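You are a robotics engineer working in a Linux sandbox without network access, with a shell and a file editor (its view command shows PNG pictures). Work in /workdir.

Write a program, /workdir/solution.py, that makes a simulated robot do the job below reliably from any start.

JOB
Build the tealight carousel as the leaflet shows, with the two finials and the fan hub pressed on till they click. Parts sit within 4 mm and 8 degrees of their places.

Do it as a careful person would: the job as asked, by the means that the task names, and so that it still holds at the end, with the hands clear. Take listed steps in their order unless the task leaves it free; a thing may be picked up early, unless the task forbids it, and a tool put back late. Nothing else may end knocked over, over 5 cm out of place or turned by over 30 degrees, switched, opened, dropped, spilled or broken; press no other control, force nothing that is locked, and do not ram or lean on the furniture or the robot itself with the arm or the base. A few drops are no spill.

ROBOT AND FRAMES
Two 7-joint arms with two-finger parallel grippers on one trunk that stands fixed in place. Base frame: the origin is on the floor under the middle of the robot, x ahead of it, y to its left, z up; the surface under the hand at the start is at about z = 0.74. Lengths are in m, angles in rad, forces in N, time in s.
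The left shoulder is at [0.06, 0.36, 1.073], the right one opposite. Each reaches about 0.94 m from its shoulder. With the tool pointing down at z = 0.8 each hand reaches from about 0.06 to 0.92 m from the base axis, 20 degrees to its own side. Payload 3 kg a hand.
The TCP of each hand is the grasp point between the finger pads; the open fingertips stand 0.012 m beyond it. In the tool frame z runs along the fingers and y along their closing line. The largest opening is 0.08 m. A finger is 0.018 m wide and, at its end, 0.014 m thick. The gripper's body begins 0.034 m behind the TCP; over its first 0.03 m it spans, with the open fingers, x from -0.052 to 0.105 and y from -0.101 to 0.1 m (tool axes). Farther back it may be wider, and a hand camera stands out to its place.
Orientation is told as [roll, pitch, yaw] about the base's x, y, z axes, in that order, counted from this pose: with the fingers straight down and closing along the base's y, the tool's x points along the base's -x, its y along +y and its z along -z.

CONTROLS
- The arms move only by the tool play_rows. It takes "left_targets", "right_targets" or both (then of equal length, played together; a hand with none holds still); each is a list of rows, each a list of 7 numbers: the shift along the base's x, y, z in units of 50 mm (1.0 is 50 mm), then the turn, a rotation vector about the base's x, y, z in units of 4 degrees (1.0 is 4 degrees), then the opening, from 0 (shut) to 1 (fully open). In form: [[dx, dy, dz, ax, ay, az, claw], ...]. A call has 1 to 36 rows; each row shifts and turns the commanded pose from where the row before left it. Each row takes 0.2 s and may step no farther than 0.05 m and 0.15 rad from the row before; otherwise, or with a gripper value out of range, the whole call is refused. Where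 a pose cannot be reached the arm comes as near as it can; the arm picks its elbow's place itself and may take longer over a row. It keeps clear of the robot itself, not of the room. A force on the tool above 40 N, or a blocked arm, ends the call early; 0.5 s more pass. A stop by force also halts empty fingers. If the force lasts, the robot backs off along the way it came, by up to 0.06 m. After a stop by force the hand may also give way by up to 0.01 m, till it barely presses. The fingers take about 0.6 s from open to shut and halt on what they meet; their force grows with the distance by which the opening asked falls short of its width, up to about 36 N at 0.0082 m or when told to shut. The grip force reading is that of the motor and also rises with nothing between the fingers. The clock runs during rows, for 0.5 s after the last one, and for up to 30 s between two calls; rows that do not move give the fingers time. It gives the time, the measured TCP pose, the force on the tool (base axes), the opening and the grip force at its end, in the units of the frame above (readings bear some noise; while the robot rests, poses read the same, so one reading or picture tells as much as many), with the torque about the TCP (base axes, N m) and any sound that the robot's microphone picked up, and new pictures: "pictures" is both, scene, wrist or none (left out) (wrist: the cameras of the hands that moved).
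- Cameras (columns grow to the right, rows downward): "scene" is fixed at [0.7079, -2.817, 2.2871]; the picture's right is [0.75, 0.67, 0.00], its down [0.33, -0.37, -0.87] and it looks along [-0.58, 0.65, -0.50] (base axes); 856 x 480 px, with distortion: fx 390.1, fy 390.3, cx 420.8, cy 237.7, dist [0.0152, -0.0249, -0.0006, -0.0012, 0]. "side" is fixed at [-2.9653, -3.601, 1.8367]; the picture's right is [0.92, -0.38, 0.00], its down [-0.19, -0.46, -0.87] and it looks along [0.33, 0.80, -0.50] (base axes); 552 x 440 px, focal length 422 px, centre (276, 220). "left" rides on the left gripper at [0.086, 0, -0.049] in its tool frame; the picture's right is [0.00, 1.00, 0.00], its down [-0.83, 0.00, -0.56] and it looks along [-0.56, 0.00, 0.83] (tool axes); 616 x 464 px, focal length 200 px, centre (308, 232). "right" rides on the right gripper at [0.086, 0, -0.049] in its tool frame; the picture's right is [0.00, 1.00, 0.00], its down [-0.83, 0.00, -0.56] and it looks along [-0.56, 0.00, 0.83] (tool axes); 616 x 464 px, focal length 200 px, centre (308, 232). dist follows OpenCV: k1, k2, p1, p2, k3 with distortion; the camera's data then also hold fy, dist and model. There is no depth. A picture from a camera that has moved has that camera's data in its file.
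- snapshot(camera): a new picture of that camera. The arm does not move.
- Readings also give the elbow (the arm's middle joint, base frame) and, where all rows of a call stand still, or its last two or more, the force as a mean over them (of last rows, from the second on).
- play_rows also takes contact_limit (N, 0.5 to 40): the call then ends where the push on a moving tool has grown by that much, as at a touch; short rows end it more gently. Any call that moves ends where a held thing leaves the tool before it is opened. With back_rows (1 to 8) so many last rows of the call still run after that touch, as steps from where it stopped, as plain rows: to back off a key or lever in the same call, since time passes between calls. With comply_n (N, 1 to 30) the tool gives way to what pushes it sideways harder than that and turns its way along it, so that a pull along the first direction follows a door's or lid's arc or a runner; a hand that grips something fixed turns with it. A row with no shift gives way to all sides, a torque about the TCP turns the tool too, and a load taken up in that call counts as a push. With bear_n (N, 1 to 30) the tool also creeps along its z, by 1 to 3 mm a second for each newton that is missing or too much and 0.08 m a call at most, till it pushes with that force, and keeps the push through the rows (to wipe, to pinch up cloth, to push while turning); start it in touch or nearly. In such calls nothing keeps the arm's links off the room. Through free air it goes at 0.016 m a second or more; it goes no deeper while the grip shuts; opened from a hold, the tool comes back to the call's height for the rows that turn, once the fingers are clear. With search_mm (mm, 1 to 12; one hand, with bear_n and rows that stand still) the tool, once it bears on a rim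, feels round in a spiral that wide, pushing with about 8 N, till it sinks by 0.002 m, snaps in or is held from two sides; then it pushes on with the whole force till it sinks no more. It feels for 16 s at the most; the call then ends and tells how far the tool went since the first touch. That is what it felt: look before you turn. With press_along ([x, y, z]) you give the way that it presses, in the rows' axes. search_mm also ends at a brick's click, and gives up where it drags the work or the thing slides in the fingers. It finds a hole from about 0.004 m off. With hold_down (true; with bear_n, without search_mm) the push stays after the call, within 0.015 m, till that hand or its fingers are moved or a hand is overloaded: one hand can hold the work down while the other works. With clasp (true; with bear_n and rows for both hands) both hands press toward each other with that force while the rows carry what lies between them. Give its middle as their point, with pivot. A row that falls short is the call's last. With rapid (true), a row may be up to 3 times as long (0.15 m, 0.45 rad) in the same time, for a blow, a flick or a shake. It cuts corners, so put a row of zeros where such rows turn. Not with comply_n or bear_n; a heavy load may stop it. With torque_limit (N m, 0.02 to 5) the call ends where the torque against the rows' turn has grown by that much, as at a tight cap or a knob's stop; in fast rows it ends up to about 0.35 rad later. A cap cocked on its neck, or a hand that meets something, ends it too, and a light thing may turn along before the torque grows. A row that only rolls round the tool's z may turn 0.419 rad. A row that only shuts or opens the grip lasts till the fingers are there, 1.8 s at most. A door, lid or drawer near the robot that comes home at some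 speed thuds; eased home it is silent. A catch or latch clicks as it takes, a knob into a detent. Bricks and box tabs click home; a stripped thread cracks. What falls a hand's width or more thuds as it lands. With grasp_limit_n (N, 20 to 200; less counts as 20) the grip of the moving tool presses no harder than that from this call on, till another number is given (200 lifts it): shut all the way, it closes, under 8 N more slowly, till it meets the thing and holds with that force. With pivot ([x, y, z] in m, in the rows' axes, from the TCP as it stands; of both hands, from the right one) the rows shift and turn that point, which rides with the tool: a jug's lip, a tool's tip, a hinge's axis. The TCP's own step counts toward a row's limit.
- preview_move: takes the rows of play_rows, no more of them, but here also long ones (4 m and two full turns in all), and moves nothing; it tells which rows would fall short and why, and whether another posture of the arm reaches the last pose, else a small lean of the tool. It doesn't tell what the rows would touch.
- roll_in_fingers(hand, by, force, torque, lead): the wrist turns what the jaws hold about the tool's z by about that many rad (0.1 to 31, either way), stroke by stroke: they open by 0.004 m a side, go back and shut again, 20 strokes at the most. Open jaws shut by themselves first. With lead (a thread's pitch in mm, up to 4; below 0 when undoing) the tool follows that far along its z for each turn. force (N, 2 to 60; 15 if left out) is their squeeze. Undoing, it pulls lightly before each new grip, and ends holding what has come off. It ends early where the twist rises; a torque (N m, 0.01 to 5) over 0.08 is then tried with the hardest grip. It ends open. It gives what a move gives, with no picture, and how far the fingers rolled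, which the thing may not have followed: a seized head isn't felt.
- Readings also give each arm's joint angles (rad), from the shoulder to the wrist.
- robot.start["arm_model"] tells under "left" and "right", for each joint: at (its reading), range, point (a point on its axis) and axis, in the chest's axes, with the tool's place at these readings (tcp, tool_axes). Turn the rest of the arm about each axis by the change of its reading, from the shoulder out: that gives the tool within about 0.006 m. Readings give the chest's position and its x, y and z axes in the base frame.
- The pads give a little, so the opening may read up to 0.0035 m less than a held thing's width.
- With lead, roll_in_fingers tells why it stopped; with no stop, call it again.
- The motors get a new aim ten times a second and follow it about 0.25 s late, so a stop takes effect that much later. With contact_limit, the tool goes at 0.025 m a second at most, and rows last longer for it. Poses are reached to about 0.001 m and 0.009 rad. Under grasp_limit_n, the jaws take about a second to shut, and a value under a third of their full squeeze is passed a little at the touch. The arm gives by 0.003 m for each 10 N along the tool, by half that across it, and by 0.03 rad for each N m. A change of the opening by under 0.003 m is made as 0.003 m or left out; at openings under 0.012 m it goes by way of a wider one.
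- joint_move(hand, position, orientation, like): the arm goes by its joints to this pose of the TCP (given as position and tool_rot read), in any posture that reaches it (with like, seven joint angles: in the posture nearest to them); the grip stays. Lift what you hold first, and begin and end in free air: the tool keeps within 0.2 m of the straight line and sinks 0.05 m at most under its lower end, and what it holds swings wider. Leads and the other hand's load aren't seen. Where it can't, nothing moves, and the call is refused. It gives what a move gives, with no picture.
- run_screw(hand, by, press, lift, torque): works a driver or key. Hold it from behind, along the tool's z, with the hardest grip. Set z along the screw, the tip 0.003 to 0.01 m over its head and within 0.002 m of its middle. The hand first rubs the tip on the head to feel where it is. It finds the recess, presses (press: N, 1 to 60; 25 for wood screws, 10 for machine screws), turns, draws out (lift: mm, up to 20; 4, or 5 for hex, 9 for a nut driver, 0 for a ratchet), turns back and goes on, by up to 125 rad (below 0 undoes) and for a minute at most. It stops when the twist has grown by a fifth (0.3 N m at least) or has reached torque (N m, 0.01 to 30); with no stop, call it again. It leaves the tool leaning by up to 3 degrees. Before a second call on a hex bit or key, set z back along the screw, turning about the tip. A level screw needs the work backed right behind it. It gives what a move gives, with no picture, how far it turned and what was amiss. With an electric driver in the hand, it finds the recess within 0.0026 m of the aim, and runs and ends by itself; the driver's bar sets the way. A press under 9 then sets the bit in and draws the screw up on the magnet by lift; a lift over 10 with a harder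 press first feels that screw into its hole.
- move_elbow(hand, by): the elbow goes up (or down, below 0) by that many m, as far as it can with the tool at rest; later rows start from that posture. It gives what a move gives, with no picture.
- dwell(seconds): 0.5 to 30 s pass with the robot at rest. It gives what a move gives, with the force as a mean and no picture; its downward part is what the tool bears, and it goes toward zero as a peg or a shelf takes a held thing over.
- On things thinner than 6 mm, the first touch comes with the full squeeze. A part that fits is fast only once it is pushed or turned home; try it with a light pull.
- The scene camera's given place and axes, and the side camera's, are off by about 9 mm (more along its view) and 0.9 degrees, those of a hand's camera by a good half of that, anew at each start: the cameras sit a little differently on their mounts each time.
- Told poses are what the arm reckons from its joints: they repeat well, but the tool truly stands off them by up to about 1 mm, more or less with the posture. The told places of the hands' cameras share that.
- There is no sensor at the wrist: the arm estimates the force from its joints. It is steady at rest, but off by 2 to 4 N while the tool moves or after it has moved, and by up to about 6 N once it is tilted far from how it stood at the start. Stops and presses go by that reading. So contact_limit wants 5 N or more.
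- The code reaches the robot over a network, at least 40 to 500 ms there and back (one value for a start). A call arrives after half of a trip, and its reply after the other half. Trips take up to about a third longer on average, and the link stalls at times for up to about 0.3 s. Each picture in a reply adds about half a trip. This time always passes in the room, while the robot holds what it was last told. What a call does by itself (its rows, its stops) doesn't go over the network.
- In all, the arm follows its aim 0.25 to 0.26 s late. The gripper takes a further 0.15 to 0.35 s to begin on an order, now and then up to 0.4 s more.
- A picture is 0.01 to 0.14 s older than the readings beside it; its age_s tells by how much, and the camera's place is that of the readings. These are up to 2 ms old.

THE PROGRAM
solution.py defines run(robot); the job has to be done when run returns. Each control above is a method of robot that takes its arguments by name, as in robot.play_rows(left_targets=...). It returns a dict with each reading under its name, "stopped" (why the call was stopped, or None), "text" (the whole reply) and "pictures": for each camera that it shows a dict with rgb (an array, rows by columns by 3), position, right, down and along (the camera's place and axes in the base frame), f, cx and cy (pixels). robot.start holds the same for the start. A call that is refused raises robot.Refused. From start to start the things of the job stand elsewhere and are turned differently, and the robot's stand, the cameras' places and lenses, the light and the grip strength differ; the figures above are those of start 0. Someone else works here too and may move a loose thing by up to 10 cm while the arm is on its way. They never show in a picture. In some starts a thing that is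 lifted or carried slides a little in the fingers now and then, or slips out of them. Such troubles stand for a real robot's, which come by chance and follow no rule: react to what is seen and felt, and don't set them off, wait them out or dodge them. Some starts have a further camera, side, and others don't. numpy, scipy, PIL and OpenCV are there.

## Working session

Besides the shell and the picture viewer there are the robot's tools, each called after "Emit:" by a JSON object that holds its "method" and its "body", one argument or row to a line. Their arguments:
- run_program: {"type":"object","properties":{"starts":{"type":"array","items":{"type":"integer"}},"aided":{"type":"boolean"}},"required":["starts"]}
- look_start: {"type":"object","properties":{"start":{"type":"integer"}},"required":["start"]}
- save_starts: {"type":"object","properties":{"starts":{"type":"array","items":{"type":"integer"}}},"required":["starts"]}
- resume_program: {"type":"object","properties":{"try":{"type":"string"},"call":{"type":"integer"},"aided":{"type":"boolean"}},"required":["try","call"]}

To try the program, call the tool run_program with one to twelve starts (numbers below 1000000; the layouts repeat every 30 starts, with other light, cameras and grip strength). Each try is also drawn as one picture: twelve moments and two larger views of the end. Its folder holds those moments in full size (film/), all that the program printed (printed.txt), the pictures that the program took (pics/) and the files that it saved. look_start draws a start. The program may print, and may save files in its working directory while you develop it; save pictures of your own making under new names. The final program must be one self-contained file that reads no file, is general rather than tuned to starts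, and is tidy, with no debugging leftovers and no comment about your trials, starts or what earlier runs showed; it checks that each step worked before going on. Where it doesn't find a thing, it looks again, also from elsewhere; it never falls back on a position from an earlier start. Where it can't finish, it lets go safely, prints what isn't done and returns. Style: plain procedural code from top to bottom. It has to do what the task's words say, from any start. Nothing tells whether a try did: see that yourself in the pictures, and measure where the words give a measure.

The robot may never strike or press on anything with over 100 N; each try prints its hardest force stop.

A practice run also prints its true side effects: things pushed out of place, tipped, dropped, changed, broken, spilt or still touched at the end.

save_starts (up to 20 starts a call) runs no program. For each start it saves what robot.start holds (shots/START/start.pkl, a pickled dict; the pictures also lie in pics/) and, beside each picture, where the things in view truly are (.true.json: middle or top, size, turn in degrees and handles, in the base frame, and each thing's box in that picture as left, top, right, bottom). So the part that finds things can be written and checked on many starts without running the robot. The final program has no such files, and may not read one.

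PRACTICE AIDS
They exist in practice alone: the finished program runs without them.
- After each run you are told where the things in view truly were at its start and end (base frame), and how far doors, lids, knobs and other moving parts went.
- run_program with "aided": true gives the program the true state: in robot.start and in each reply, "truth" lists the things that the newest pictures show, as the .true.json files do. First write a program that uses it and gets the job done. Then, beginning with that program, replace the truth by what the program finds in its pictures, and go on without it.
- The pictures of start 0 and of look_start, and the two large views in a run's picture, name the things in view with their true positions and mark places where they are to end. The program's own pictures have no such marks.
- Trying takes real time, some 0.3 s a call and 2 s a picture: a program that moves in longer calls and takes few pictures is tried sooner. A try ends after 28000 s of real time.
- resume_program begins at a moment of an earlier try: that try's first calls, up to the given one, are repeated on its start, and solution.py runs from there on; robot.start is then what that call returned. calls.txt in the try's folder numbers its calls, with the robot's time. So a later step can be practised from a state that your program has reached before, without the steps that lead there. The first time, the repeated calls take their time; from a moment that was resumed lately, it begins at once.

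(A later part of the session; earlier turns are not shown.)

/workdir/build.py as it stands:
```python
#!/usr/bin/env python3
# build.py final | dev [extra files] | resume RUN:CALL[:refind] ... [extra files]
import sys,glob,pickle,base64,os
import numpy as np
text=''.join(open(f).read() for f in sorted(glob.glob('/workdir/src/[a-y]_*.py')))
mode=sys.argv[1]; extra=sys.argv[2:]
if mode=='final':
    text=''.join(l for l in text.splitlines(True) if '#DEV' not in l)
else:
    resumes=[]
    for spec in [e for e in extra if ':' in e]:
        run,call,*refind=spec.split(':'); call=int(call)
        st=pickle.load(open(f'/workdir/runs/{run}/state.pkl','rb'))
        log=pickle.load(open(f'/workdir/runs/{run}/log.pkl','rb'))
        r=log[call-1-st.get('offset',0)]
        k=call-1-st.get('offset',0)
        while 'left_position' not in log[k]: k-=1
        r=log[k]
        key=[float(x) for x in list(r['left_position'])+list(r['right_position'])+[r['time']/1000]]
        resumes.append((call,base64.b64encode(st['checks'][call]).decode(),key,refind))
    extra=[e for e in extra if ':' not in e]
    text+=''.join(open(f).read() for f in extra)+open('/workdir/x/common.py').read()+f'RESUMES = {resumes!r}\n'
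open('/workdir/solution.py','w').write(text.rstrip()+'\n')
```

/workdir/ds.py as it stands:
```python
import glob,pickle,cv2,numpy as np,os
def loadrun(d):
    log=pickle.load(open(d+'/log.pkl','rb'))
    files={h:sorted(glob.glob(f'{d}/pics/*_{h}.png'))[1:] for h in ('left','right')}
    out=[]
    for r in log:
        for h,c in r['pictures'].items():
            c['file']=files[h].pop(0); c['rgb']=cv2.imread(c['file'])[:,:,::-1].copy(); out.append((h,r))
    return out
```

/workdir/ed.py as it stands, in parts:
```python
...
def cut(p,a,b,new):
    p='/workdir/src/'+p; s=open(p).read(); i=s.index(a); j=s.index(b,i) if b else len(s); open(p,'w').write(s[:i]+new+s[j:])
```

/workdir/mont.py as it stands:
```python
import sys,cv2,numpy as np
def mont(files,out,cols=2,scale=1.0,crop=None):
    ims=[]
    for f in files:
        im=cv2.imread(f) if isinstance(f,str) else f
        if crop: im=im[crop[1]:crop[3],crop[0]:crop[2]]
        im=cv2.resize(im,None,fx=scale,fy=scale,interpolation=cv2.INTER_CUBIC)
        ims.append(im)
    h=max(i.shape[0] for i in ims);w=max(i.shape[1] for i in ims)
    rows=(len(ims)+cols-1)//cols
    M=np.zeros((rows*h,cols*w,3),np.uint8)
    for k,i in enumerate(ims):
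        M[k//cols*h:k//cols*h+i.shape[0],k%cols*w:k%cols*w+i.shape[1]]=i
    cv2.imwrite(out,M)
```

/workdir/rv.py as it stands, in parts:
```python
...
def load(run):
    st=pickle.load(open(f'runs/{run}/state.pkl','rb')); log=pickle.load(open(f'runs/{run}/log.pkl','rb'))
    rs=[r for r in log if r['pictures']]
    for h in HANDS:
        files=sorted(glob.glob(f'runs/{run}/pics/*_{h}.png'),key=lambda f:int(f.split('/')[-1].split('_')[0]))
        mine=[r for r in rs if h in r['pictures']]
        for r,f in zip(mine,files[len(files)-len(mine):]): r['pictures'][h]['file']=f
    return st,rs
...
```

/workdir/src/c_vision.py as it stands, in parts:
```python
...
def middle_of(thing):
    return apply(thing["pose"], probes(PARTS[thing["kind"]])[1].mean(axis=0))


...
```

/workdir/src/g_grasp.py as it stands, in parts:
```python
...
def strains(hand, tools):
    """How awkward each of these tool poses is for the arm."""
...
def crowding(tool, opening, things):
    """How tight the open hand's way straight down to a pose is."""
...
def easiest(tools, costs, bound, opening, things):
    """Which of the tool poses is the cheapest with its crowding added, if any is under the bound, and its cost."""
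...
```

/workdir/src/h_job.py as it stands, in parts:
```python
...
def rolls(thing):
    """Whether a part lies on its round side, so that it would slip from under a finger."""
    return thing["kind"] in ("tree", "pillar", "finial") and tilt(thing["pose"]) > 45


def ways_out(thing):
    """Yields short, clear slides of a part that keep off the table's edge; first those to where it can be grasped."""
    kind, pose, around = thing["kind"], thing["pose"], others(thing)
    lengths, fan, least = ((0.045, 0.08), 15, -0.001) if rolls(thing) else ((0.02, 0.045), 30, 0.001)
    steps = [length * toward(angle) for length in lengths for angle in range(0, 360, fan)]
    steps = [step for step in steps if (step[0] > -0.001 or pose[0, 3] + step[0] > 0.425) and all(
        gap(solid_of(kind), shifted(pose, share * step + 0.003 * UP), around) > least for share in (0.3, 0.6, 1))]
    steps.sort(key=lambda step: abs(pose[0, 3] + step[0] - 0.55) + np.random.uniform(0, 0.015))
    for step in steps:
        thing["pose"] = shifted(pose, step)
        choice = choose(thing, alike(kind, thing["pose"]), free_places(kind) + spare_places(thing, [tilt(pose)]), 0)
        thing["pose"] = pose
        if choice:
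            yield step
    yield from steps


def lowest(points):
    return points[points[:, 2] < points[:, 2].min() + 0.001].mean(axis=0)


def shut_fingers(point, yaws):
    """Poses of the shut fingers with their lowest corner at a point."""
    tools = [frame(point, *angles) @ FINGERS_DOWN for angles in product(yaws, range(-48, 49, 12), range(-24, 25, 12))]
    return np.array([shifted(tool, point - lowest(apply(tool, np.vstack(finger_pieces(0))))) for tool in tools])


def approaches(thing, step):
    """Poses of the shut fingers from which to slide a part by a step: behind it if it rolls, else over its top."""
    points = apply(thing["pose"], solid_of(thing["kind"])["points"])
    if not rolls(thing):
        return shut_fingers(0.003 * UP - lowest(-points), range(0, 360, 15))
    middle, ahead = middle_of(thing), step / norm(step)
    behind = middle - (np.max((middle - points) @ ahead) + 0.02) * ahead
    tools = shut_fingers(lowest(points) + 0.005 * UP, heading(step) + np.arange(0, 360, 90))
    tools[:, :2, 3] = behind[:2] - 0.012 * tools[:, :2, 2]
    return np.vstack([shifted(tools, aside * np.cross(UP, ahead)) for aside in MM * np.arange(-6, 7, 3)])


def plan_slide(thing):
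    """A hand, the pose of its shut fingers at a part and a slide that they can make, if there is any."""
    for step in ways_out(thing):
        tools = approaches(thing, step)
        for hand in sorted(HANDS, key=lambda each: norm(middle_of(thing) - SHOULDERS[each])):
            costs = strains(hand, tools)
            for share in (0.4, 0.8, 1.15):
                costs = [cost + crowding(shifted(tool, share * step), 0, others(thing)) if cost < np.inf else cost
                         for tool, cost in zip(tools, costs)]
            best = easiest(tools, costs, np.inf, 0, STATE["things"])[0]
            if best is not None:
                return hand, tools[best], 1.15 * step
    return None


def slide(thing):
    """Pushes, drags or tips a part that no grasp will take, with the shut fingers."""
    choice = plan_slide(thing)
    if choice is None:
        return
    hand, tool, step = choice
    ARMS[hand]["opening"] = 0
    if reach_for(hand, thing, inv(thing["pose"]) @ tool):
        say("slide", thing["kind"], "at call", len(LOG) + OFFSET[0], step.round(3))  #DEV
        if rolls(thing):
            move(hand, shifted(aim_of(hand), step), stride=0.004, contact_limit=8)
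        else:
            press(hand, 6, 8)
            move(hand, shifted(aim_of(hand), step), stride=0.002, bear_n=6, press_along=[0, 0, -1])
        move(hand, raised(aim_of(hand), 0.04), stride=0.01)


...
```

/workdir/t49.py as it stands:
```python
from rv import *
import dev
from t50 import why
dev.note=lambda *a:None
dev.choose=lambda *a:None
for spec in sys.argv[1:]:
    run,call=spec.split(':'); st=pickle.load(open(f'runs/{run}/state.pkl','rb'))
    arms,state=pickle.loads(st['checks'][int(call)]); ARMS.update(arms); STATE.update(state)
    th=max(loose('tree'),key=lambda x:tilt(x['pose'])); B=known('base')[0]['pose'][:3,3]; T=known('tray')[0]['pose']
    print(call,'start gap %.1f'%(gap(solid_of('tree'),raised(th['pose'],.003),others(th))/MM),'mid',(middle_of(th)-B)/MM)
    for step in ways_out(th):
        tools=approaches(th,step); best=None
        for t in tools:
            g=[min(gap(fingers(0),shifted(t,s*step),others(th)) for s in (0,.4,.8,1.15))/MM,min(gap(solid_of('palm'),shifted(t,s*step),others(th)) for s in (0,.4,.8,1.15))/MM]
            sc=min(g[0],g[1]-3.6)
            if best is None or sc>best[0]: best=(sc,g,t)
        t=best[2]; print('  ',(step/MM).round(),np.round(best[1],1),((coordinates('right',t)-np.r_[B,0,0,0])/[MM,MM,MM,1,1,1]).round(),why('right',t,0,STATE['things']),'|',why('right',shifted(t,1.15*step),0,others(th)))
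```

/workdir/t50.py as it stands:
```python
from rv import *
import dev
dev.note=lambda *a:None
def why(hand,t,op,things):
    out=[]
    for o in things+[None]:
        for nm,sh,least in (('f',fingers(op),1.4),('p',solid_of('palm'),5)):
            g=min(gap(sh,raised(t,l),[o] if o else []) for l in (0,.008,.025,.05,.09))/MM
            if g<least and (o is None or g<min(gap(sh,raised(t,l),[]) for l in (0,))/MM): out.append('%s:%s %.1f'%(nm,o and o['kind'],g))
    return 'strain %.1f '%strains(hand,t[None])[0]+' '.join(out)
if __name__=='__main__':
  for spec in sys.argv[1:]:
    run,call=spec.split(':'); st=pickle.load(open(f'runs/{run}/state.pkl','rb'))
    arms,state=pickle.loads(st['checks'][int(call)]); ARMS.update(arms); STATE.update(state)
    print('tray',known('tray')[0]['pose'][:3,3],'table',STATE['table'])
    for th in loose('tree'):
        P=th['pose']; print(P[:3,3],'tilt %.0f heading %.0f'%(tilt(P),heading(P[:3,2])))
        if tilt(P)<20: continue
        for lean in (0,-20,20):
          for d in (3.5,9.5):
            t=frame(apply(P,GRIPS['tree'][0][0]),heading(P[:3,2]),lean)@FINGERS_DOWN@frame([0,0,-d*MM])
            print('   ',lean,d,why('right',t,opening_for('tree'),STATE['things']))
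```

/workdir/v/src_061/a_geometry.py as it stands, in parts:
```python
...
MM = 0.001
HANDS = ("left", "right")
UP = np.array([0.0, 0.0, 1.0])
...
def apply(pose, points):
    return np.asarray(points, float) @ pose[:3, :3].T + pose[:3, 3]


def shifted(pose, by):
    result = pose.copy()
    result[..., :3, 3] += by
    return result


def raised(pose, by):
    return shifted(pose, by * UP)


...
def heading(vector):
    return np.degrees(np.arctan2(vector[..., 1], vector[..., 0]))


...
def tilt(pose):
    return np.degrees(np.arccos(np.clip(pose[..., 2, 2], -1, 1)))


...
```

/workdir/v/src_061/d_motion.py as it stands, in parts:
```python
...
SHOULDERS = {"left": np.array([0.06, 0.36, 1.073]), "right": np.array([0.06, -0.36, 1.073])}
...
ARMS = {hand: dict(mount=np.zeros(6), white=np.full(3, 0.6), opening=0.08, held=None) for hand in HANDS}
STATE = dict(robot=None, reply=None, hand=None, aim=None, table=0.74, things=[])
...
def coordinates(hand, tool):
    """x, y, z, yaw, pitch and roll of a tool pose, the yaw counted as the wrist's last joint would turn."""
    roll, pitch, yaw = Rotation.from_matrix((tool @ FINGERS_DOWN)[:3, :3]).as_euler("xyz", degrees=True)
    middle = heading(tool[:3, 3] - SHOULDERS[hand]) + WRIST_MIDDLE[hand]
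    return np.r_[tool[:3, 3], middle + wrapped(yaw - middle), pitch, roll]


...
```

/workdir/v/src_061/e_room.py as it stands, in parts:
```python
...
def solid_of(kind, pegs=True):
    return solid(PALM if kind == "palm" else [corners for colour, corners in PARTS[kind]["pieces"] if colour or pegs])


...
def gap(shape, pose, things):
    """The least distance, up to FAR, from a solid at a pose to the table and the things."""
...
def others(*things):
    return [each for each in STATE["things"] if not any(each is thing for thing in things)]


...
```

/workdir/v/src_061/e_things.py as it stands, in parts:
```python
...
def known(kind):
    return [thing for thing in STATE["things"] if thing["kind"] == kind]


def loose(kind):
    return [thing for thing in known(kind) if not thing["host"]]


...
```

```bash
cd /workdir && grep -n "CHECK\|SAY\|choose.*[lr][ei][fg]\|preview" runs/061_start211/notes.txt | sed -n 22,60p | cut -c1-260; cat runs/061_start211/printed.txt | tail -5
```

```text
380:choose tree roll 0 3.7 left [0.6, -0.1, 0.78, -165.0, 15.0, 0.0] [0.712, 0.124, 0.797, -91.855, 14.943, -0.484] tilt 0
392:SAY dropped tree row 6 at call 309 [0.646, -0.049, 0.888] 0.0
396:SAY setback tree at call 312 
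426:CHECKPOINT 326 tree real 483
432:choose tree roll 0 6.62 right [0.638, -0.193, 0.774, -77.475, 61.505, -0.0] [0.694, 0.076, 0.782, 104.269, -22.0, 0.0] tilt 18
434:choose tree roll 0 6.95 right [0.745, -0.194, 0.774, -97.475, 61.505, 0.0] [0.694, 0.076, 0.782, 104.269, -22.0, 0.0] tilt 18
442:choose tree roll 0 6.62 right [0.638, -0.193, 0.774, -77.475, 61.505, -0.0] [0.694, 0.076, 0.782, 104.269, -22.0, 0.0] tilt 18
444:choose tree roll 0 6.95 right [0.745, -0.194, 0.774, -97.475, 61.505, 0.0] [0.694, 0.076, 0.782, 104.269, -22.0, 0.0] tilt 18
452:choose tree roll 0 6.62 right [0.638, -0.193, 0.774, -77.475, 61.505, -0.0] [0.694, 0.076, 0.782, 104.269, -22.0, 0.0] tilt 18
454:choose tree roll 0 6.95 right [0.745, -0.194, 0.774, -97.475, 61.505, 0.0] [0.694, 0.076, 0.782, 104.269, -22.0, 0.0] tilt 18
462:choose tree roll 0 6.62 right [0.638, -0.193, 0.774, -77.475, 61.505, -0.0] [0.694, 0.076, 0.782, 104.269, -22.0, 0.0] tilt 18
464:choose tree roll 0 6.95 right [0.745, -0.194, 0.774, -97.475, 61.505, 0.0] [0.694, 0.076, 0.782, 104.269, -22.0, 0.0] tilt 18
472:choose tree roll 0 6.62 right [0.638, -0.193, 0.774, -77.475, 61.505, -0.0] [0.694, 0.076, 0.782, 104.269, -22.0, 0.0] tilt 18
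474:choose tree roll 0 6.95 right [0.745, -0.194, 0.774, -97.475, 61.505, 0.0] [0.694, 0.076, 0.782, 104.269, -22.0, 0.0] tilt 18
477:choose tree roll 0 4.25 right [0.555, -0.146, 0.775, 64.248, 10.598, 0.0] [0.527, -0.198, 0.774, 64.248, 10.598, 0.0] tilt 106
487:SAY slide tree at call 335 [-0.013, 0.05, 0.0]
512:CHECKPOINT 349 tree real 904
515:choose tree roll 0 6.62 right [0.638, -0.193, 0.774, -77.475, 61.505, -0.0] [0.694, 0.076, 0.782, 104.269, -22.0, 0.0] tilt 18
517:choose tree roll 0 6.95 right [0.745, -0.194, 0.774, -97.475, 61.505, 0.0] [0.694, 0.076, 0.782, 104.269, -22.0, 0.0] tilt 18
525:choose tree roll 0 6.62 right [0.638, -0.193, 0.774, -77.475, 61.505, -0.0] [0.694, 0.076, 0.782, 104.269, -22.0, 0.0] tilt 18
527:choose tree roll 0 6.95 right [0.745, -0.194, 0.774, -97.475, 61.505, 0.0] [0.694, 0.076, 0.782, 104.269, -22.0, 0.0] tilt 18
535:choose tree roll 0 6.62 right [0.638, -0.193, 0.774, -77.475, 61.505, -0.0] [0.694, 0.076, 0.782, 104.269, -22.0, 0.0] tilt 18
537:choose tree roll 0 6.95 right [0.745, -0.194, 0.774, -97.475, 61.505, 0.0] [0.694, 0.076, 0.782, 104.269, -22.0, 0.0] tilt 18
545:choose tree roll 0 6.62 right [0.638, -0.193, 0.774, -77.475, 61.505, -0.0] [0.694, 0.076, 0.782, 104.269, -22.0, 0.0] tilt 18
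547:choose tree roll 0 6.95 right [0.745, -0.194, 0.774, -97.475, 61.505, 0.0] [0.694, 0.076, 0.782, 104.269, -22.0, 0.0] tilt 18
555:choose tree roll 0 6.62 right [0.638, -0.193, 0.774, -77.475, 61.505, -0.0] [0.694, 0.076, 0.782, 104.269, -22.0, 0.0] tilt 18
557:choose tree roll 0 6.95 right [0.745, -0.194, 0.774, -97.475, 61.505, 0.0] [0.694, 0.076, 0.782, 104.269, -22.0, 0.0] tilt 18
564:choose tree roll 0 4.45 right [0.55, -0.011, 0.774, 102.525, 1.505, 0.0] [0.583, -0.023, 0.773, 82.525, 1.505, 0.0] tilt 102
565:choose tree roll 0 4.23 right [0.562, 0.006, 0.774, 102.525, 6.505, 0.0] [0.583, -0.023, 0.773, 82.525, 6.505, 0.0] tilt 102
575:SAY slide tree at call 358 [-0.065, 0.065, 0.0]
603:CHECKPOINT 372 tree real 1163
634:choose tree roll 0 4.33 right [0.541, -0.211, 0.774, 119.348, 10.156, 0.0] [0.526, -0.198, 0.774, 59.348, 10.156, -0.0] tilt 105
644:SAY slide tree at call 381 [-0.013, -0.05, 0.0]
676:CHECKPOINT 395 tree real 1364
707:choose tree roll 0 4.54 left [0.563, 0.091, 0.775, -8.778, 5.864, -0.0] [0.583, -0.01, 0.774, -88.778, 5.864, 0.0] tilt 106
719:SAY slide tree at call 407 [-0.024, 0.089, 0.0]
Not done: tree, pillar, beam, finial, hub, vane
```

```bash
cd /workdir && timeout 500 python3 t49.py 061_start216:375 | cut -c1-230; python3 rs.py 061_start216 375 2>&1 | tail -2; cat rs.py | head -20
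```

```text
375 start gap -1.4 mid [  37.72 -130.59   -9.61]
   [39. 22.  0.] [-8.4 -2.9] [   0. -149.   -0.  -60.    0.    0.] strain 0.5 f:hub -7.3 f:tray -8.4 | strain 0.5 p:pillar -3.2 f:tray 0.2
   [43. 12.  0.] [-5.   2.6] [ -11. -132.    3.  105.   24.    0.] strain 0.2 f:tray -5.0 | strain 0.2 p:turntable 2.6 p:pillar 3.3
   [69. 40.  0.] [-8.4 -2.9] [   0. -149.   -0.  -60.    0.    0.] strain 0.5 f:hub -7.3 f:tray -8.4 | strain 0.5 
   [-43.  12.   0.] [-4.8  3.5] [  75. -132.    4.   75.   12.  -12.] strain 0.1 f:tray -4.8 | strain 0.1 p:tealight 3.5
   [77. 21.  0.] [-8.4 -4.9] [ -10. -137.   -0.  105.    0.    0.] strain 0.0 f:tray -8.4 | strain 0.0 p:pillar 2.8 p:pillar -2.7
   [-77.  21.   0.] [-4.8  4.7] [  75. -132.    4.   75.   12.  -12.] strain 0.1 f:tray -4.8 | strain 0.1 f:base -0.5
375
#!/usr/bin/env python3
# rs.py RUN call : the search views nearest to a call, with all known things outlined
from rv import *
run,call=sys.argv[1],int(sys.argv[2]); st,rs=load(run); sc=float(sys.argv[3]) if len(sys.argv)>3 else 1.2
sh=min((s for s in st['shots'] if s['tag'] in('search','survey') and s['views']),key=lambda s:abs(s['call']-call))
views,_=setup(sh,rs); ims=[]
for v in views:
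    im=np.clip(v['rgb'][...,::-1]*(170/255/v['white'].mean()),0,255).astype('u1'); im=cv2.resize(im,None,fx=sc,fy=sc,interpolation=cv2.INTER_CUBIC)
    for t in STATE['things']:
        if t['kind'] in KIT and np.abs(project(v,middle_of(t))-v['centre']).max()<330:
            for o in outlines(v,PARTS[t['kind']],t['pose']):
                for u in o[2]: cv2.circle(im,tuple(((u+.5)*sc-.5).round().astype(int).clip(-9,9999).tolist()),0,(0,255,255) if t['host'] else (255,0,255),-1)
    h,w=im.shape[:2]; ims.append(im[::-1,::-1][int(h*.28):,int(w*.1):int(w*.9)].copy())
print(sh['call']); mont(ims,'v/r.png',2)
```

View /workdir/v/r.png

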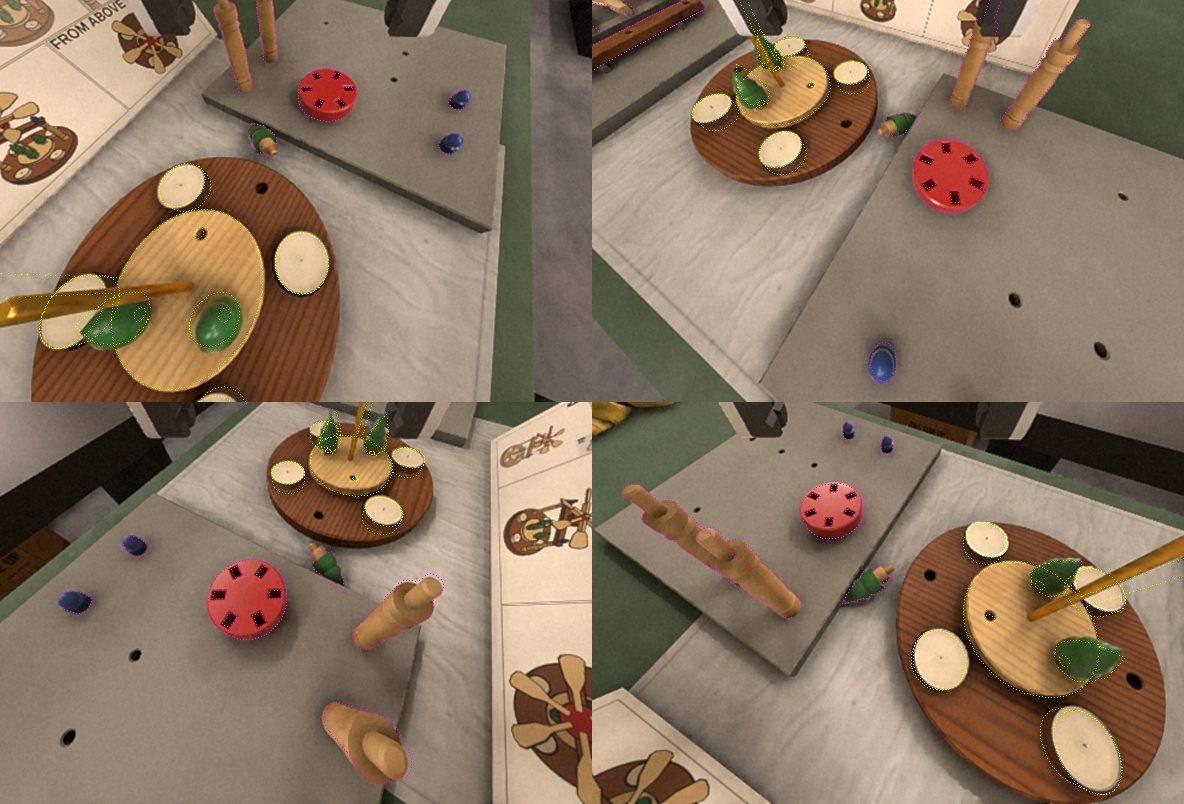

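```bash
cd /workdir && python3 - <<'E'
from ed import *
cut('h_job.py','''    lengths, fan, least = ((0.045''','''    steps = [length * toward''','''    lengths, fan, least = ((0.045, 0.08), 15, -0.001) if rolls(thing) else ((0.02, 0.045), 30, 0.001)
    least = min(least, gap(solid_of(kind), raised(pose, 0.003), around) - 0.001)
''')
cut('h_job.py','def approaches(','def slide(','''def approaches(thing, step):
    """Poses of the shut fingers from which to slide a part by a step, and their costs.

    They stand behind the part if it rolls, else over its top.
    """
    points = apply(thing["pose"], solid_of(thing["kind"])["points"])
    if not rolls(thing):
        return shut_fingers(0.003 * UP - lowest(-points), range(0, 360, 15)), 0
    middle, ahead, asides = middle_of(thing), step / norm(step), MM * np.arange(-12, 13, 3)
    behind = middle - (np.max((middle - points) @ ahead) + 0.02) * ahead
    tools = shut_fingers(lowest(points) + 0.005 * UP, heading(step) + np.arange(0, 360, 90))
    tools[:, :2, 3] = behind[:2] - 0.012 * tools[:, :2, 2]
    return (np.vstack([shifted(tools, aside * np.cross(UP, ahead)) for aside in asides]),
            np.repeat(np.abs(asides) / 0.006, len(tools)))


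def plan_slide(thing):
    """A hand, the pose of its shut fingers at a part and a slide that they can make, if there is any."""
    for step in ways_out(thing):
        tools, off_centre = approaches(thing, step)
        for hand in sorted(HANDS, key=lambda each: norm(middle_of(thing) - SHOULDERS[each])):
            costs = strains(hand, tools) + off_centre
            for share in (0.4, 0.8, 1.15):
                costs = [cost + crowding(shifted(tool, share * step), 0, others(thing)) if cost < np.inf else cost
                         for tool, cost in zip(tools, costs)]
            best = easiest(tools, costs, np.inf, 0, STATE["things"])[0]
            if best is not None:
                return hand, tools[best], 1.15 * step
    return None


''')
E
cat t48.py; sed -i 's/tools=approaches(th,step);/tools=approaches(th,step)[0];/' t49.py; time timeout 550 python3 t49.py 061_start216:375 | cut -c1-230
```

```text
from rv import *
import dev,multiprocessing as mp
dev.note=lambda *a:None
st=pickle.load(open('runs/057_start191/state.pkl','rb'))
def one(call):
    arms,state=pickle.loads(st['checks'][call]); ARMS.update(arms); STATE.update(state)
    th=max(loose('tree'),key=lambda x:tilt(x['pose'])); t=time.time(); r=plan_slide(th)
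    return '%d axis %.0f '%(call,heading(th['pose'][:3,2]))+(r and '%s %s step %s'%(r[0],((coordinates(r[0],r[1])-np.r_[known('base')[0]['pose'][:3,3],0,0,0])/[MM,MM,MM,1,1,1]).round(),(r[2]/MM).round()) or 'NONE')+' %.0fs'%(time.time()-t)
if __name__=='__main__':
    with mp.Pool(2) as p:
        for l in p.imap(one,(273,358,385,409,422)): print(l,flush=True)
real	9m10.008s
user	17m6.394s
sys	0m0.293s
```

```bash
cd /workdir && cat > t48.py <<'E'
# offline slide plan: t48.py RUN:call:kind ...
from rv import *
import dev,multiprocessing as mp
dev.note=lambda *a:None
def one(spec):
    run,call,kind=spec.split(':'); st=pickle.load(open(f'runs/{run}/state.pkl','rb'))
    arms,state=pickle.loads(st['checks'][int(call)]); ARMS.update(arms); STATE.update(state)
    th=max(loose(kind),key=lambda x:tilt(x['pose'])); t=time.time(); r=plan_slide(th); B=known('base')[0]['pose'][:3,3]
    return '%s mid %s axis %.0f '%(spec,((middle_of(th)-B)/MM).round(),heading(th['pose'][:3,2]))+(r and '%s %s step %s'%(r[0],((coordinates(r[0],r[1])-np.r_[B,0,0,0])/[MM,MM,MM,1,1,1]).round(),(r[2]/MM).round()) or 'NONE')+' %.0fs'%(time.time()-t)
if __name__=='__main__':
    with mp.Pool(2) as p:
        for l in p.imap(one,sys.argv[1:]): print(l,flush=True)
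E
OMP_NUM_THREADS=1 OPENBLAS_NUM_THREADS=1 timeout 570 python3 t48.py 057_start191:358:tree 061_start216:375:tree 057_start191:273:tree
```

```text
057_start191:358:tree mid [ -14. -109.   -9.] axis 0 right [  23. -112.    3.   90.    0.  -12.] step [-92.   0.   0.] 11s
061_start216:375:tree mid [  38. -131.  -10.] axis -27 right [ -17. -122.    4.   90.   12.  -12.] step [52.  0.  0.] 30s
057_start191:273:tree mid [  3. -27.  23.] axis -38 left [  41.  -32.   36. -105.   24.    0.] step [-89.  24.   0.] 46s
```

```bash
cd /workdir && cat x/only1.py; grep CHECK runs/061_start209/notes.txt | head -8; ./rc.py 061_start211:326; ./rc.py 061_start216:375; cat rc.py; cat ns.sh
```

```text
class OnlyFirst:
    kind = None
    def __contains__(self, tag):
        self.kind = self.kind or tag
        return tag == self.kind
ONLY = OnlyFirst()
CHECKPOINT 67 tealight real 141
CHECKPOINT 94 tealight real 163
CHECKPOINT 148 tealight real 231
CHECKPOINT 255 tealight real 355
CHECKPOINT 313 tealight real 415
CHECKPOINT 368 tealight real 470
CHECKPOINT 420 tealight real 517
CHECKPOINT 526 tealight real 641
061_start211 326 -> 328 play_rows 0.0 ok
061_start216 375 -> 377 play_rows 0.0 ok
#!/usr/bin/env python3
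# rc.py RUN:call ... : the number in calls.txt that belongs to a checkpoint
import sys,pickle
for spec in sys.argv[1:]:
    if ':' not in spec: continue
    run,call=spec.split(':')[:2]; call=int(call)
    st=pickle.load(open(f'/workdir/runs/{run}/state.pkl','rb')); log=pickle.load(open(f'/workdir/runs/{run}/log.pkl','rb'))
    k=call-1-st.get('offset',0)
    while 'left_position' not in log[k]: k-=1
    t=log[k]['time']; L=[l.split() for l in open(f'/workdir/runs/{run}/calls.txt')]
    best=min((l for l in L if l[3]!='preview_move'),key=lambda l:abs(float(l[1])-t))
    print(run,call,'->',best[0],best[3],round(float(best[1])-t,2),'ok' if call in st['checks'] else 'NO CHECKPOINT')
#!/bin/bash
# ns.sh RUN [n]: notes in short
echo == $1; grep -v "^  #\|^   s\|^  cand\|inf$\|^searched\|^over\|^  preview" runs/$1/notes.txt | sed 's/, / /g; s/\(\.[0-9][0-9][0-9]\)[0-9]*/\1/g' | cut -c1-130 | head -${2:-24}
```

```bash
cd /workdir && ./rc.py 061_start209:148 && ./build.py resume 061_start211:326 061_start216:375 061_start209:148 x/only1.py && python3 -m py_compile solution.py && awk 'length>120' src/*.py | grep -v '#DEV' | wc -l
```

```text
061_start209 148 -> 148 play_rows 0.0 ok
0
```

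Emit:
{"method": "resume_program", "body": {
  "try": "061_start209",
  "call": 148
}}

```text
start 209: the program ran to its end; ended at 491 s after 113 calls; force stops 0; side effects: none; picture: runs/062_start209/film.png
truly, at the start (base frame, m): carousel base middle [0.474, 0.044, 0.75], turned -88.0 degrees; carousel turntable middle [0.57, -0.265, 0.817], turned -90.0 degrees; green wooden tree middle [0.453, -0.2, 0.778], turned -90.0 degrees; green wooden tree middle [0.374, -0.357, 0.768], turned 10.0 degrees; green wooden tree middle [0.531, -0.379, 0.768], turned 125.0 degrees; turned pillar middle [0.6, -0.107, 0.808], turned -90.0 degrees; turned pillar middle [0.6, -0.163, 0.808], turned -90.0 degrees; cross beam middle [0.491, 0.281, 0.772], turned 3.0 degrees; fan vane middle [0.367, 0.371, 0.775], turned 93.0 degrees; fan vane middle [0.415, 0.373, 0.775], turned 93.0 degrees; fan vane middle [0.462, 0.375, 0.775], turned 93.0 degrees; fan vane middle [0.51, 0.378, 0.775], turned 93.0 degrees; fan vane middle [0.558, 0.38, 0.775], turned 93.0 degrees; fan vane middle [0.606, 0.382, 0.775], turned 93.0 degrees; cream tealight middle [0.354, 0.257, 0.766], turned -23.0 degrees; cream tealight middle [0.429, 0.198, 0.766], turned -141.0 degrees
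truly, at the end (base frame, m): carousel base middle [0.481, 0.038, 0.75], turned -89.0 degrees; carousel turntable middle [0.57, -0.265, 0.817], turned -90.0 degrees; green wooden tree middle [0.453, -0.2, 0.778], turned -90.0 degrees; green wooden tree middle [0.374, -0.357, 0.768], turned 10.0 degrees; green wooden tree middle [0.531, -0.379, 0.768], turned 125.0 degrees; turned pillar middle [0.6, -0.107, 0.808], turned -90.0 degrees; turned pillar middle [0.6, -0.163, 0.808], turned -90.0 degrees; cross beam middle [0.491, 0.281, 0.772], turned 3.0 degrees; fan vane middle [0.367, 0.371, 0.775], turned 93.0 degrees; fan vane middle [0.415, 0.373, 0.775], turned 93.0 degrees; cream tealight middle [0.423, 0.085, 0.761], turned -53.0 degrees; cream tealight middle [0.538, 0.086, 0.761], turned -139.0 degrees; cream tealight middle [0.425, -0.01, 0.761], turned 154.0 degrees; cream tealight middle [0.539, -0.009, 0.761], turned -72.0 degrees; blue pillar finial middle [0.383, -0.135, 0.769], turned -90.0 degrees; blue pillar finial middle [0.383, -0.195, 0.769], turned -90.0 degrees
enough
```

Emit:
{"method": "resume_program", "body": {
  "try": "061_start211",
  "call": 328
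}}

```text
start 211: the program ran to its end; ended at 1322 s after 336 calls; force stops 0; side effects: none; picture: runs/063_start211/film.png
truly, at the start (base frame, m): carousel base middle [0.694, 0.152, 0.75], turned -89.0 degrees; carousel turntable middle [0.72, -0.165, 0.817], turned -90.0 degrees; green wooden tree middle [0.603, -0.1, 0.778], turned -90.0 degrees; green wooden tree middle [0.603, -0.153, 0.778], turned -90.0 degrees; green wooden tree middle [0.553, -0.267, 0.768], turned -49.0 degrees; turned pillar middle [0.75, -0.007, 0.808], turned -90.0 degrees; turned pillar middle [0.75, -0.063, 0.808], turned -90.0 degrees; cross beam middle [0.638, 0.383, 0.772], turned 0.0 degrees; fan vane middle [0.518, 0.479, 0.775], turned 90.0 degrees; fan vane middle [0.566, 0.479, 0.775], turned 90.0 degrees; fan vane middle [0.614, 0.479, 0.775], turned 90.0 degrees; fan vane middle [0.662, 0.479, 0.775], turned 90.0 degrees; fan vane middle [0.71, 0.479, 0.775], turned 90.0 degrees; fan vane middle [0.758, 0.479, 0.775], turned 90.0 degrees; cream tealight middle [0.495, 0.353, 0.766], turned -175.0 degrees; cream tealight middle [0.607, 0.275, 0.759], turned 0.0 degrees
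truly, at the end (base frame, m): carousel base middle [0.696, 0.153, 0.75], turned -91.0 degrees; carousel turntable middle [0.699, 0.151, 0.819], turned -93.0 degrees; green wooden tree middle [0.712, 0.125, 0.793], turned -168.0 degrees; green wooden tree middle [0.667, 0.154, 0.795], turned -64.0 degrees; green wooden tree middle [0.714, 0.178, 0.794], turned 104.0 degrees; turned pillar middle [0.75, -0.007, 0.808], turned -90.0 degrees; turned pillar middle [0.75, -0.063, 0.808], turned -90.0 degrees; cross beam middle [0.638, 0.383, 0.772], turned 0.0 degrees; fan vane middle [0.518, 0.479, 0.775], turned 90.0 degrees; fan vane middle [0.566, 0.479, 0.775], turned 90.0 degrees; fan vane middle [0.614, 0.479, 0.775], turned 90.0 degrees; fan vane middle [0.662, 0.479, 0.775], turned 90.0 degrees; fan vane middle [0.71, 0.479, 0.775], turned 90.0 degrees; fan vane middle [0.758, 0.479, 0.775], turned 90.0 degrees; cream tealight middle [0.754, 0.199, 0.761], turned -175.0 degrees; cream tealight middle [0.752, 0.105, 0.761], turned 90.0 degrees
enough
```

Emit:
{"method": "resume_program", "body": {
  "try": "061_start216",
  "call": 377
}}

```text
start 216: the program ran to its end; ended at 1075 s after 78 calls; force stops 0; side effects: none; picture: runs/064_start216/film.png
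truly, at the start (base frame, m): carousel base middle [0.519, 0.015, 0.75], turned -91.0 degrees; carousel turntable middle [0.57, -0.315, 0.817], turned -90.0 degrees; green wooden tree middle [0.453, -0.25, 0.778], turned -90.0 degrees; green wooden tree middle [0.453, -0.303, 0.778], turned -90.0 degrees; green wooden tree middle [0.508, -0.424, 0.768], turned 147.0 degrees; turned pillar middle [0.6, -0.157, 0.808], turned -90.0 degrees; turned pillar middle [0.6, -0.213, 0.808], turned -90.0 degrees; cross beam middle [0.493, 0.246, 0.772], turned -1.0 degrees; fan vane middle [0.375, 0.344, 0.775], turned 89.0 degrees; fan vane middle [0.423, 0.343, 0.775], turned 89.0 degrees; fan vane middle [0.471, 0.342, 0.775], turned 89.0 degrees; fan vane middle [0.519, 0.342, 0.775], turned 89.0 degrees; fan vane middle [0.567, 0.341, 0.775], turned 89.0 degrees; fan vane middle [0.615, 0.34, 0.775], turned 89.0 degrees; cream tealight middle [0.367, 0.181, 0.766], turned 24.0 degrees; cream tealight middle [0.45, 0.139, 0.759], turned 0.0 degrees
truly, at the end (base frame, m): carousel base middle [0.519, 0.014, 0.75], turned -91.0 degrees; carousel turntable middle [0.517, 0.017, 0.819], turned -93.0 degrees; green wooden tree middle [0.487, 0.017, 0.793], turned 0.0 degrees; green wooden tree middle [0.591, -0.109, 0.751], turned 44.0 degrees; green wooden tree middle [0.535, 0.042, 0.794], turned -154.0 degrees; turned pillar middle [0.6, -0.157, 0.808], turned -90.0 degrees; turned pillar middle [0.6, -0.213, 0.808], turned -90.0 degrees; cross beam middle [0.493, 0.246, 0.772], turned -1.0 degrees; fan vane middle [0.375, 0.344, 0.775], turned 89.0 degrees; fan vane middle [0.423, 0.343, 0.775], turned 89.0 degrees; fan vane middle [0.471, 0.342, 0.775], turned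 89.0 degrees; fan vane middle [0.519, 0.342, 0.775], turned 89.0 degrees; fan vane middle [0.567, 0.341, 0.775], turned 89.0 degrees; fan vane middle [0.615, 0.34, 0.775], turned 89.0 degrees; cream tealight middle [0.462, -0.033, 0.761], turned 9.0 degrees; cream tealight middle [0.575, -0.034, 0.761], turned -2.0 degrees
Not done: tree, pillar, beam, finial, hub, vane
```

```bash
cd /workdir && ./ns.sh 064_start216 40; python3 rs.py 064_start216 460
```

```text
== 064_start216
CHECKPOINT 375 tree real 263
choose tree roll 0 5.13 right [0.597 -0.34 0.779 72.522 -30.319 0.0] [0.521 0.093 0.779 134.056 48.0 0.0] tilt 27
choose tree roll 0 5.16 right [0.381 -0.341 0.779 92.522 -30.319 0.0] [0.521 0.093 0.779 134.056 48.0 0.0] tilt 27
choose tree roll 0 5.15 right [0.489 -0.34 0.779 92.522 -30.319 0.0] [0.521 0.093 0.779 134.056 48.0 0.0] tilt 27
choose tree roll 0 5.54 right [0.434 -0.166 0.776 92.522 55.319 -0.0] [0.523 0.09 0.782 -60.944 -23.0 0.0] tilt 27
choose tree roll 0 5.13 right [0.597 -0.34 0.779 72.522 -30.319 0.0] [0.521 0.093 0.779 134.056 48.0 0.0] tilt 27
choose tree roll 0 5.16 right [0.381 -0.341 0.779 92.522 -30.319 0.0] [0.521 0.093 0.779 134.056 48.0 0.0] tilt 27
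choose tree roll 0 5.15 right [0.489 -0.34 0.779 92.522 -30.319 0.0] [0.521 0.093 0.779 134.056 48.0 0.0] tilt 27
choose tree roll 0 5.54 right [0.434 -0.166 0.776 92.522 55.319 -0.0] [0.523 0.09 0.782 -60.944 -23.0 0.0] tilt 27
choose tree roll 0 5.13 right [0.597 -0.34 0.779 72.522 -30.319 0.0] [0.521 0.093 0.779 134.056 48.0 0.0] tilt 27
choose tree roll 0 5.16 right [0.381 -0.341 0.779 92.522 -30.319 0.0] [0.521 0.093 0.779 134.056 48.0 0.0] tilt 27
choose tree roll 0 5.15 right [0.489 -0.34 0.779 92.522 -30.319 0.0] [0.521 0.093 0.779 134.056 48.0 0.0] tilt 27
choose tree roll 0 5.54 right [0.434 -0.166 0.776 92.522 55.319 -0.0] [0.523 0.09 0.782 -60.944 -23.0 0.0] tilt 27
choose tree roll 0 5.13 right [0.597 -0.34 0.779 72.522 -30.319 0.0] [0.521 0.093 0.779 134.056 48.0 0.0] tilt 27
choose tree roll 0 5.16 right [0.381 -0.341 0.779 92.522 -30.319 0.0] [0.521 0.093 0.779 134.056 48.0 0.0] tilt 27
choose tree roll 0 5.15 right [0.489 -0.34 0.779 92.522 -30.319 0.0] [0.521 0.093 0.779 134.056 48.0 0.0] tilt 27
choose tree roll 0 5.54 right [0.434 -0.166 0.776 92.522 55.319 -0.0] [0.523 0.09 0.782 -60.944 -23.0 0.0] tilt 27
choose tree roll 0 5.13 right [0.597 -0.34 0.779 72.522 -30.319 0.0] [0.521 0.093 0.779 134.056 48.0 0.0] tilt 27
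choose tree roll 0 5.16 right [0.381 -0.341 0.779 92.522 -30.319 0.0] [0.521 0.093 0.779 134.056 48.0 0.0] tilt 27
choose tree roll 0 5.15 right [0.489 -0.34 0.779 92.522 -30.319 0.0] [0.521 0.093 0.779 134.056 48.0 0.0] tilt 27
choose tree roll 0 5.54 right [0.434 -0.166 0.776 92.522 55.319 -0.0] [0.523 0.09 0.782 -60.944 -23.0 0.0] tilt 27
choose tree roll 0 6.05 right [0.611 -0.069 0.76 152.522 19.681 0.0] [0.436 -0.158 0.777 72.522 19.681 0.0] tilt 105
locate tree 2 0.64 [0.7 0.1 -1.5 -1.5 0.6 -0.6] [0.534 -0.103 0.755] tilt 105.2
SAY slide tree at call 384 [0.052 0.0 0.0]
support base 0.81 [-0.848 -0.189 0.0 0.0 0.0 0.248]
CHECKPOINT 398 tree real 465
choose tree roll 0 5.17 right [0.435 -0.341 0.779 84.815 -31.585 0.0] [0.52 0.093 0.779 134.305 48.0 0.0] tilt 27
choose tree roll 0 5.17 right [0.543 -0.34 0.779 84.815 -31.585 0.0] [0.52 0.093 0.779 134.305 48.0 0.0] tilt 27
choose tree roll 0 5.69 right [0.434 -0.166 0.776 84.815 56.585 0.0] [0.522 0.09 0.782 -60.695 -23.0 -0.0] tilt 27
choose tree roll 0 5.17 right [0.435 -0.341 0.779 84.815 -31.585 0.0] [0.52 0.093 0.779 134.305 48.0 0.0] tilt 27
choose tree roll 0 5.17 right [0.543 -0.34 0.779 84.815 -31.585 0.0] [0.52 0.093 0.779 134.305 48.0 0.0] tilt 27
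choose tree roll 0 5.69 right [0.434 -0.166 0.776 84.815 56.585 0.0] [0.522 0.09 0.782 -60.695 -23.0 -0.0] tilt 27
choose tree roll 0 5.17 right [0.435 -0.341 0.779 84.815 -31.585 0.0] [0.52 0.093 0.779 134.305 48.0 0.0] tilt 27
choose tree roll 0 5.17 right [0.543 -0.34 0.779 84.815 -31.585 0.0] [0.52 0.093 0.779 134.305 48.0 0.0] tilt 27
choose tree roll 0 5.69 right [0.434 -0.166 0.776 84.815 56.585 0.0] [0.522 0.09 0.782 -60.695 -23.0 -0.0] tilt 27
choose tree roll 0 5.17 right [0.435 -0.341 0.779 84.815 -31.585 0.0] [0.52 0.093 0.779 134.305 48.0 0.0] tilt 27
choose tree roll 0 5.17 right [0.543 -0.34 0.779 84.815 -31.585 0.0] [0.52 0.093 0.779 134.305 48.0 0.0] tilt 27
choose tree roll 0 5.69 right [0.434 -0.166 0.776 84.815 56.585 0.0] [0.522 0.09 0.782 -60.695 -23.0 -0.0] tilt 27
choose tree roll 0 5.17 right [0.435 -0.341 0.779 84.815 -31.585 0.0] [0.52 0.093 0.779 134.305 48.0 0.0] tilt 27
choose tree roll 0 5.17 right [0.543 -0.34 0.779 84.815 -31.585 0.0] [0.52 0.093 0.779 134.305 48.0 0.0] tilt 27
450
```

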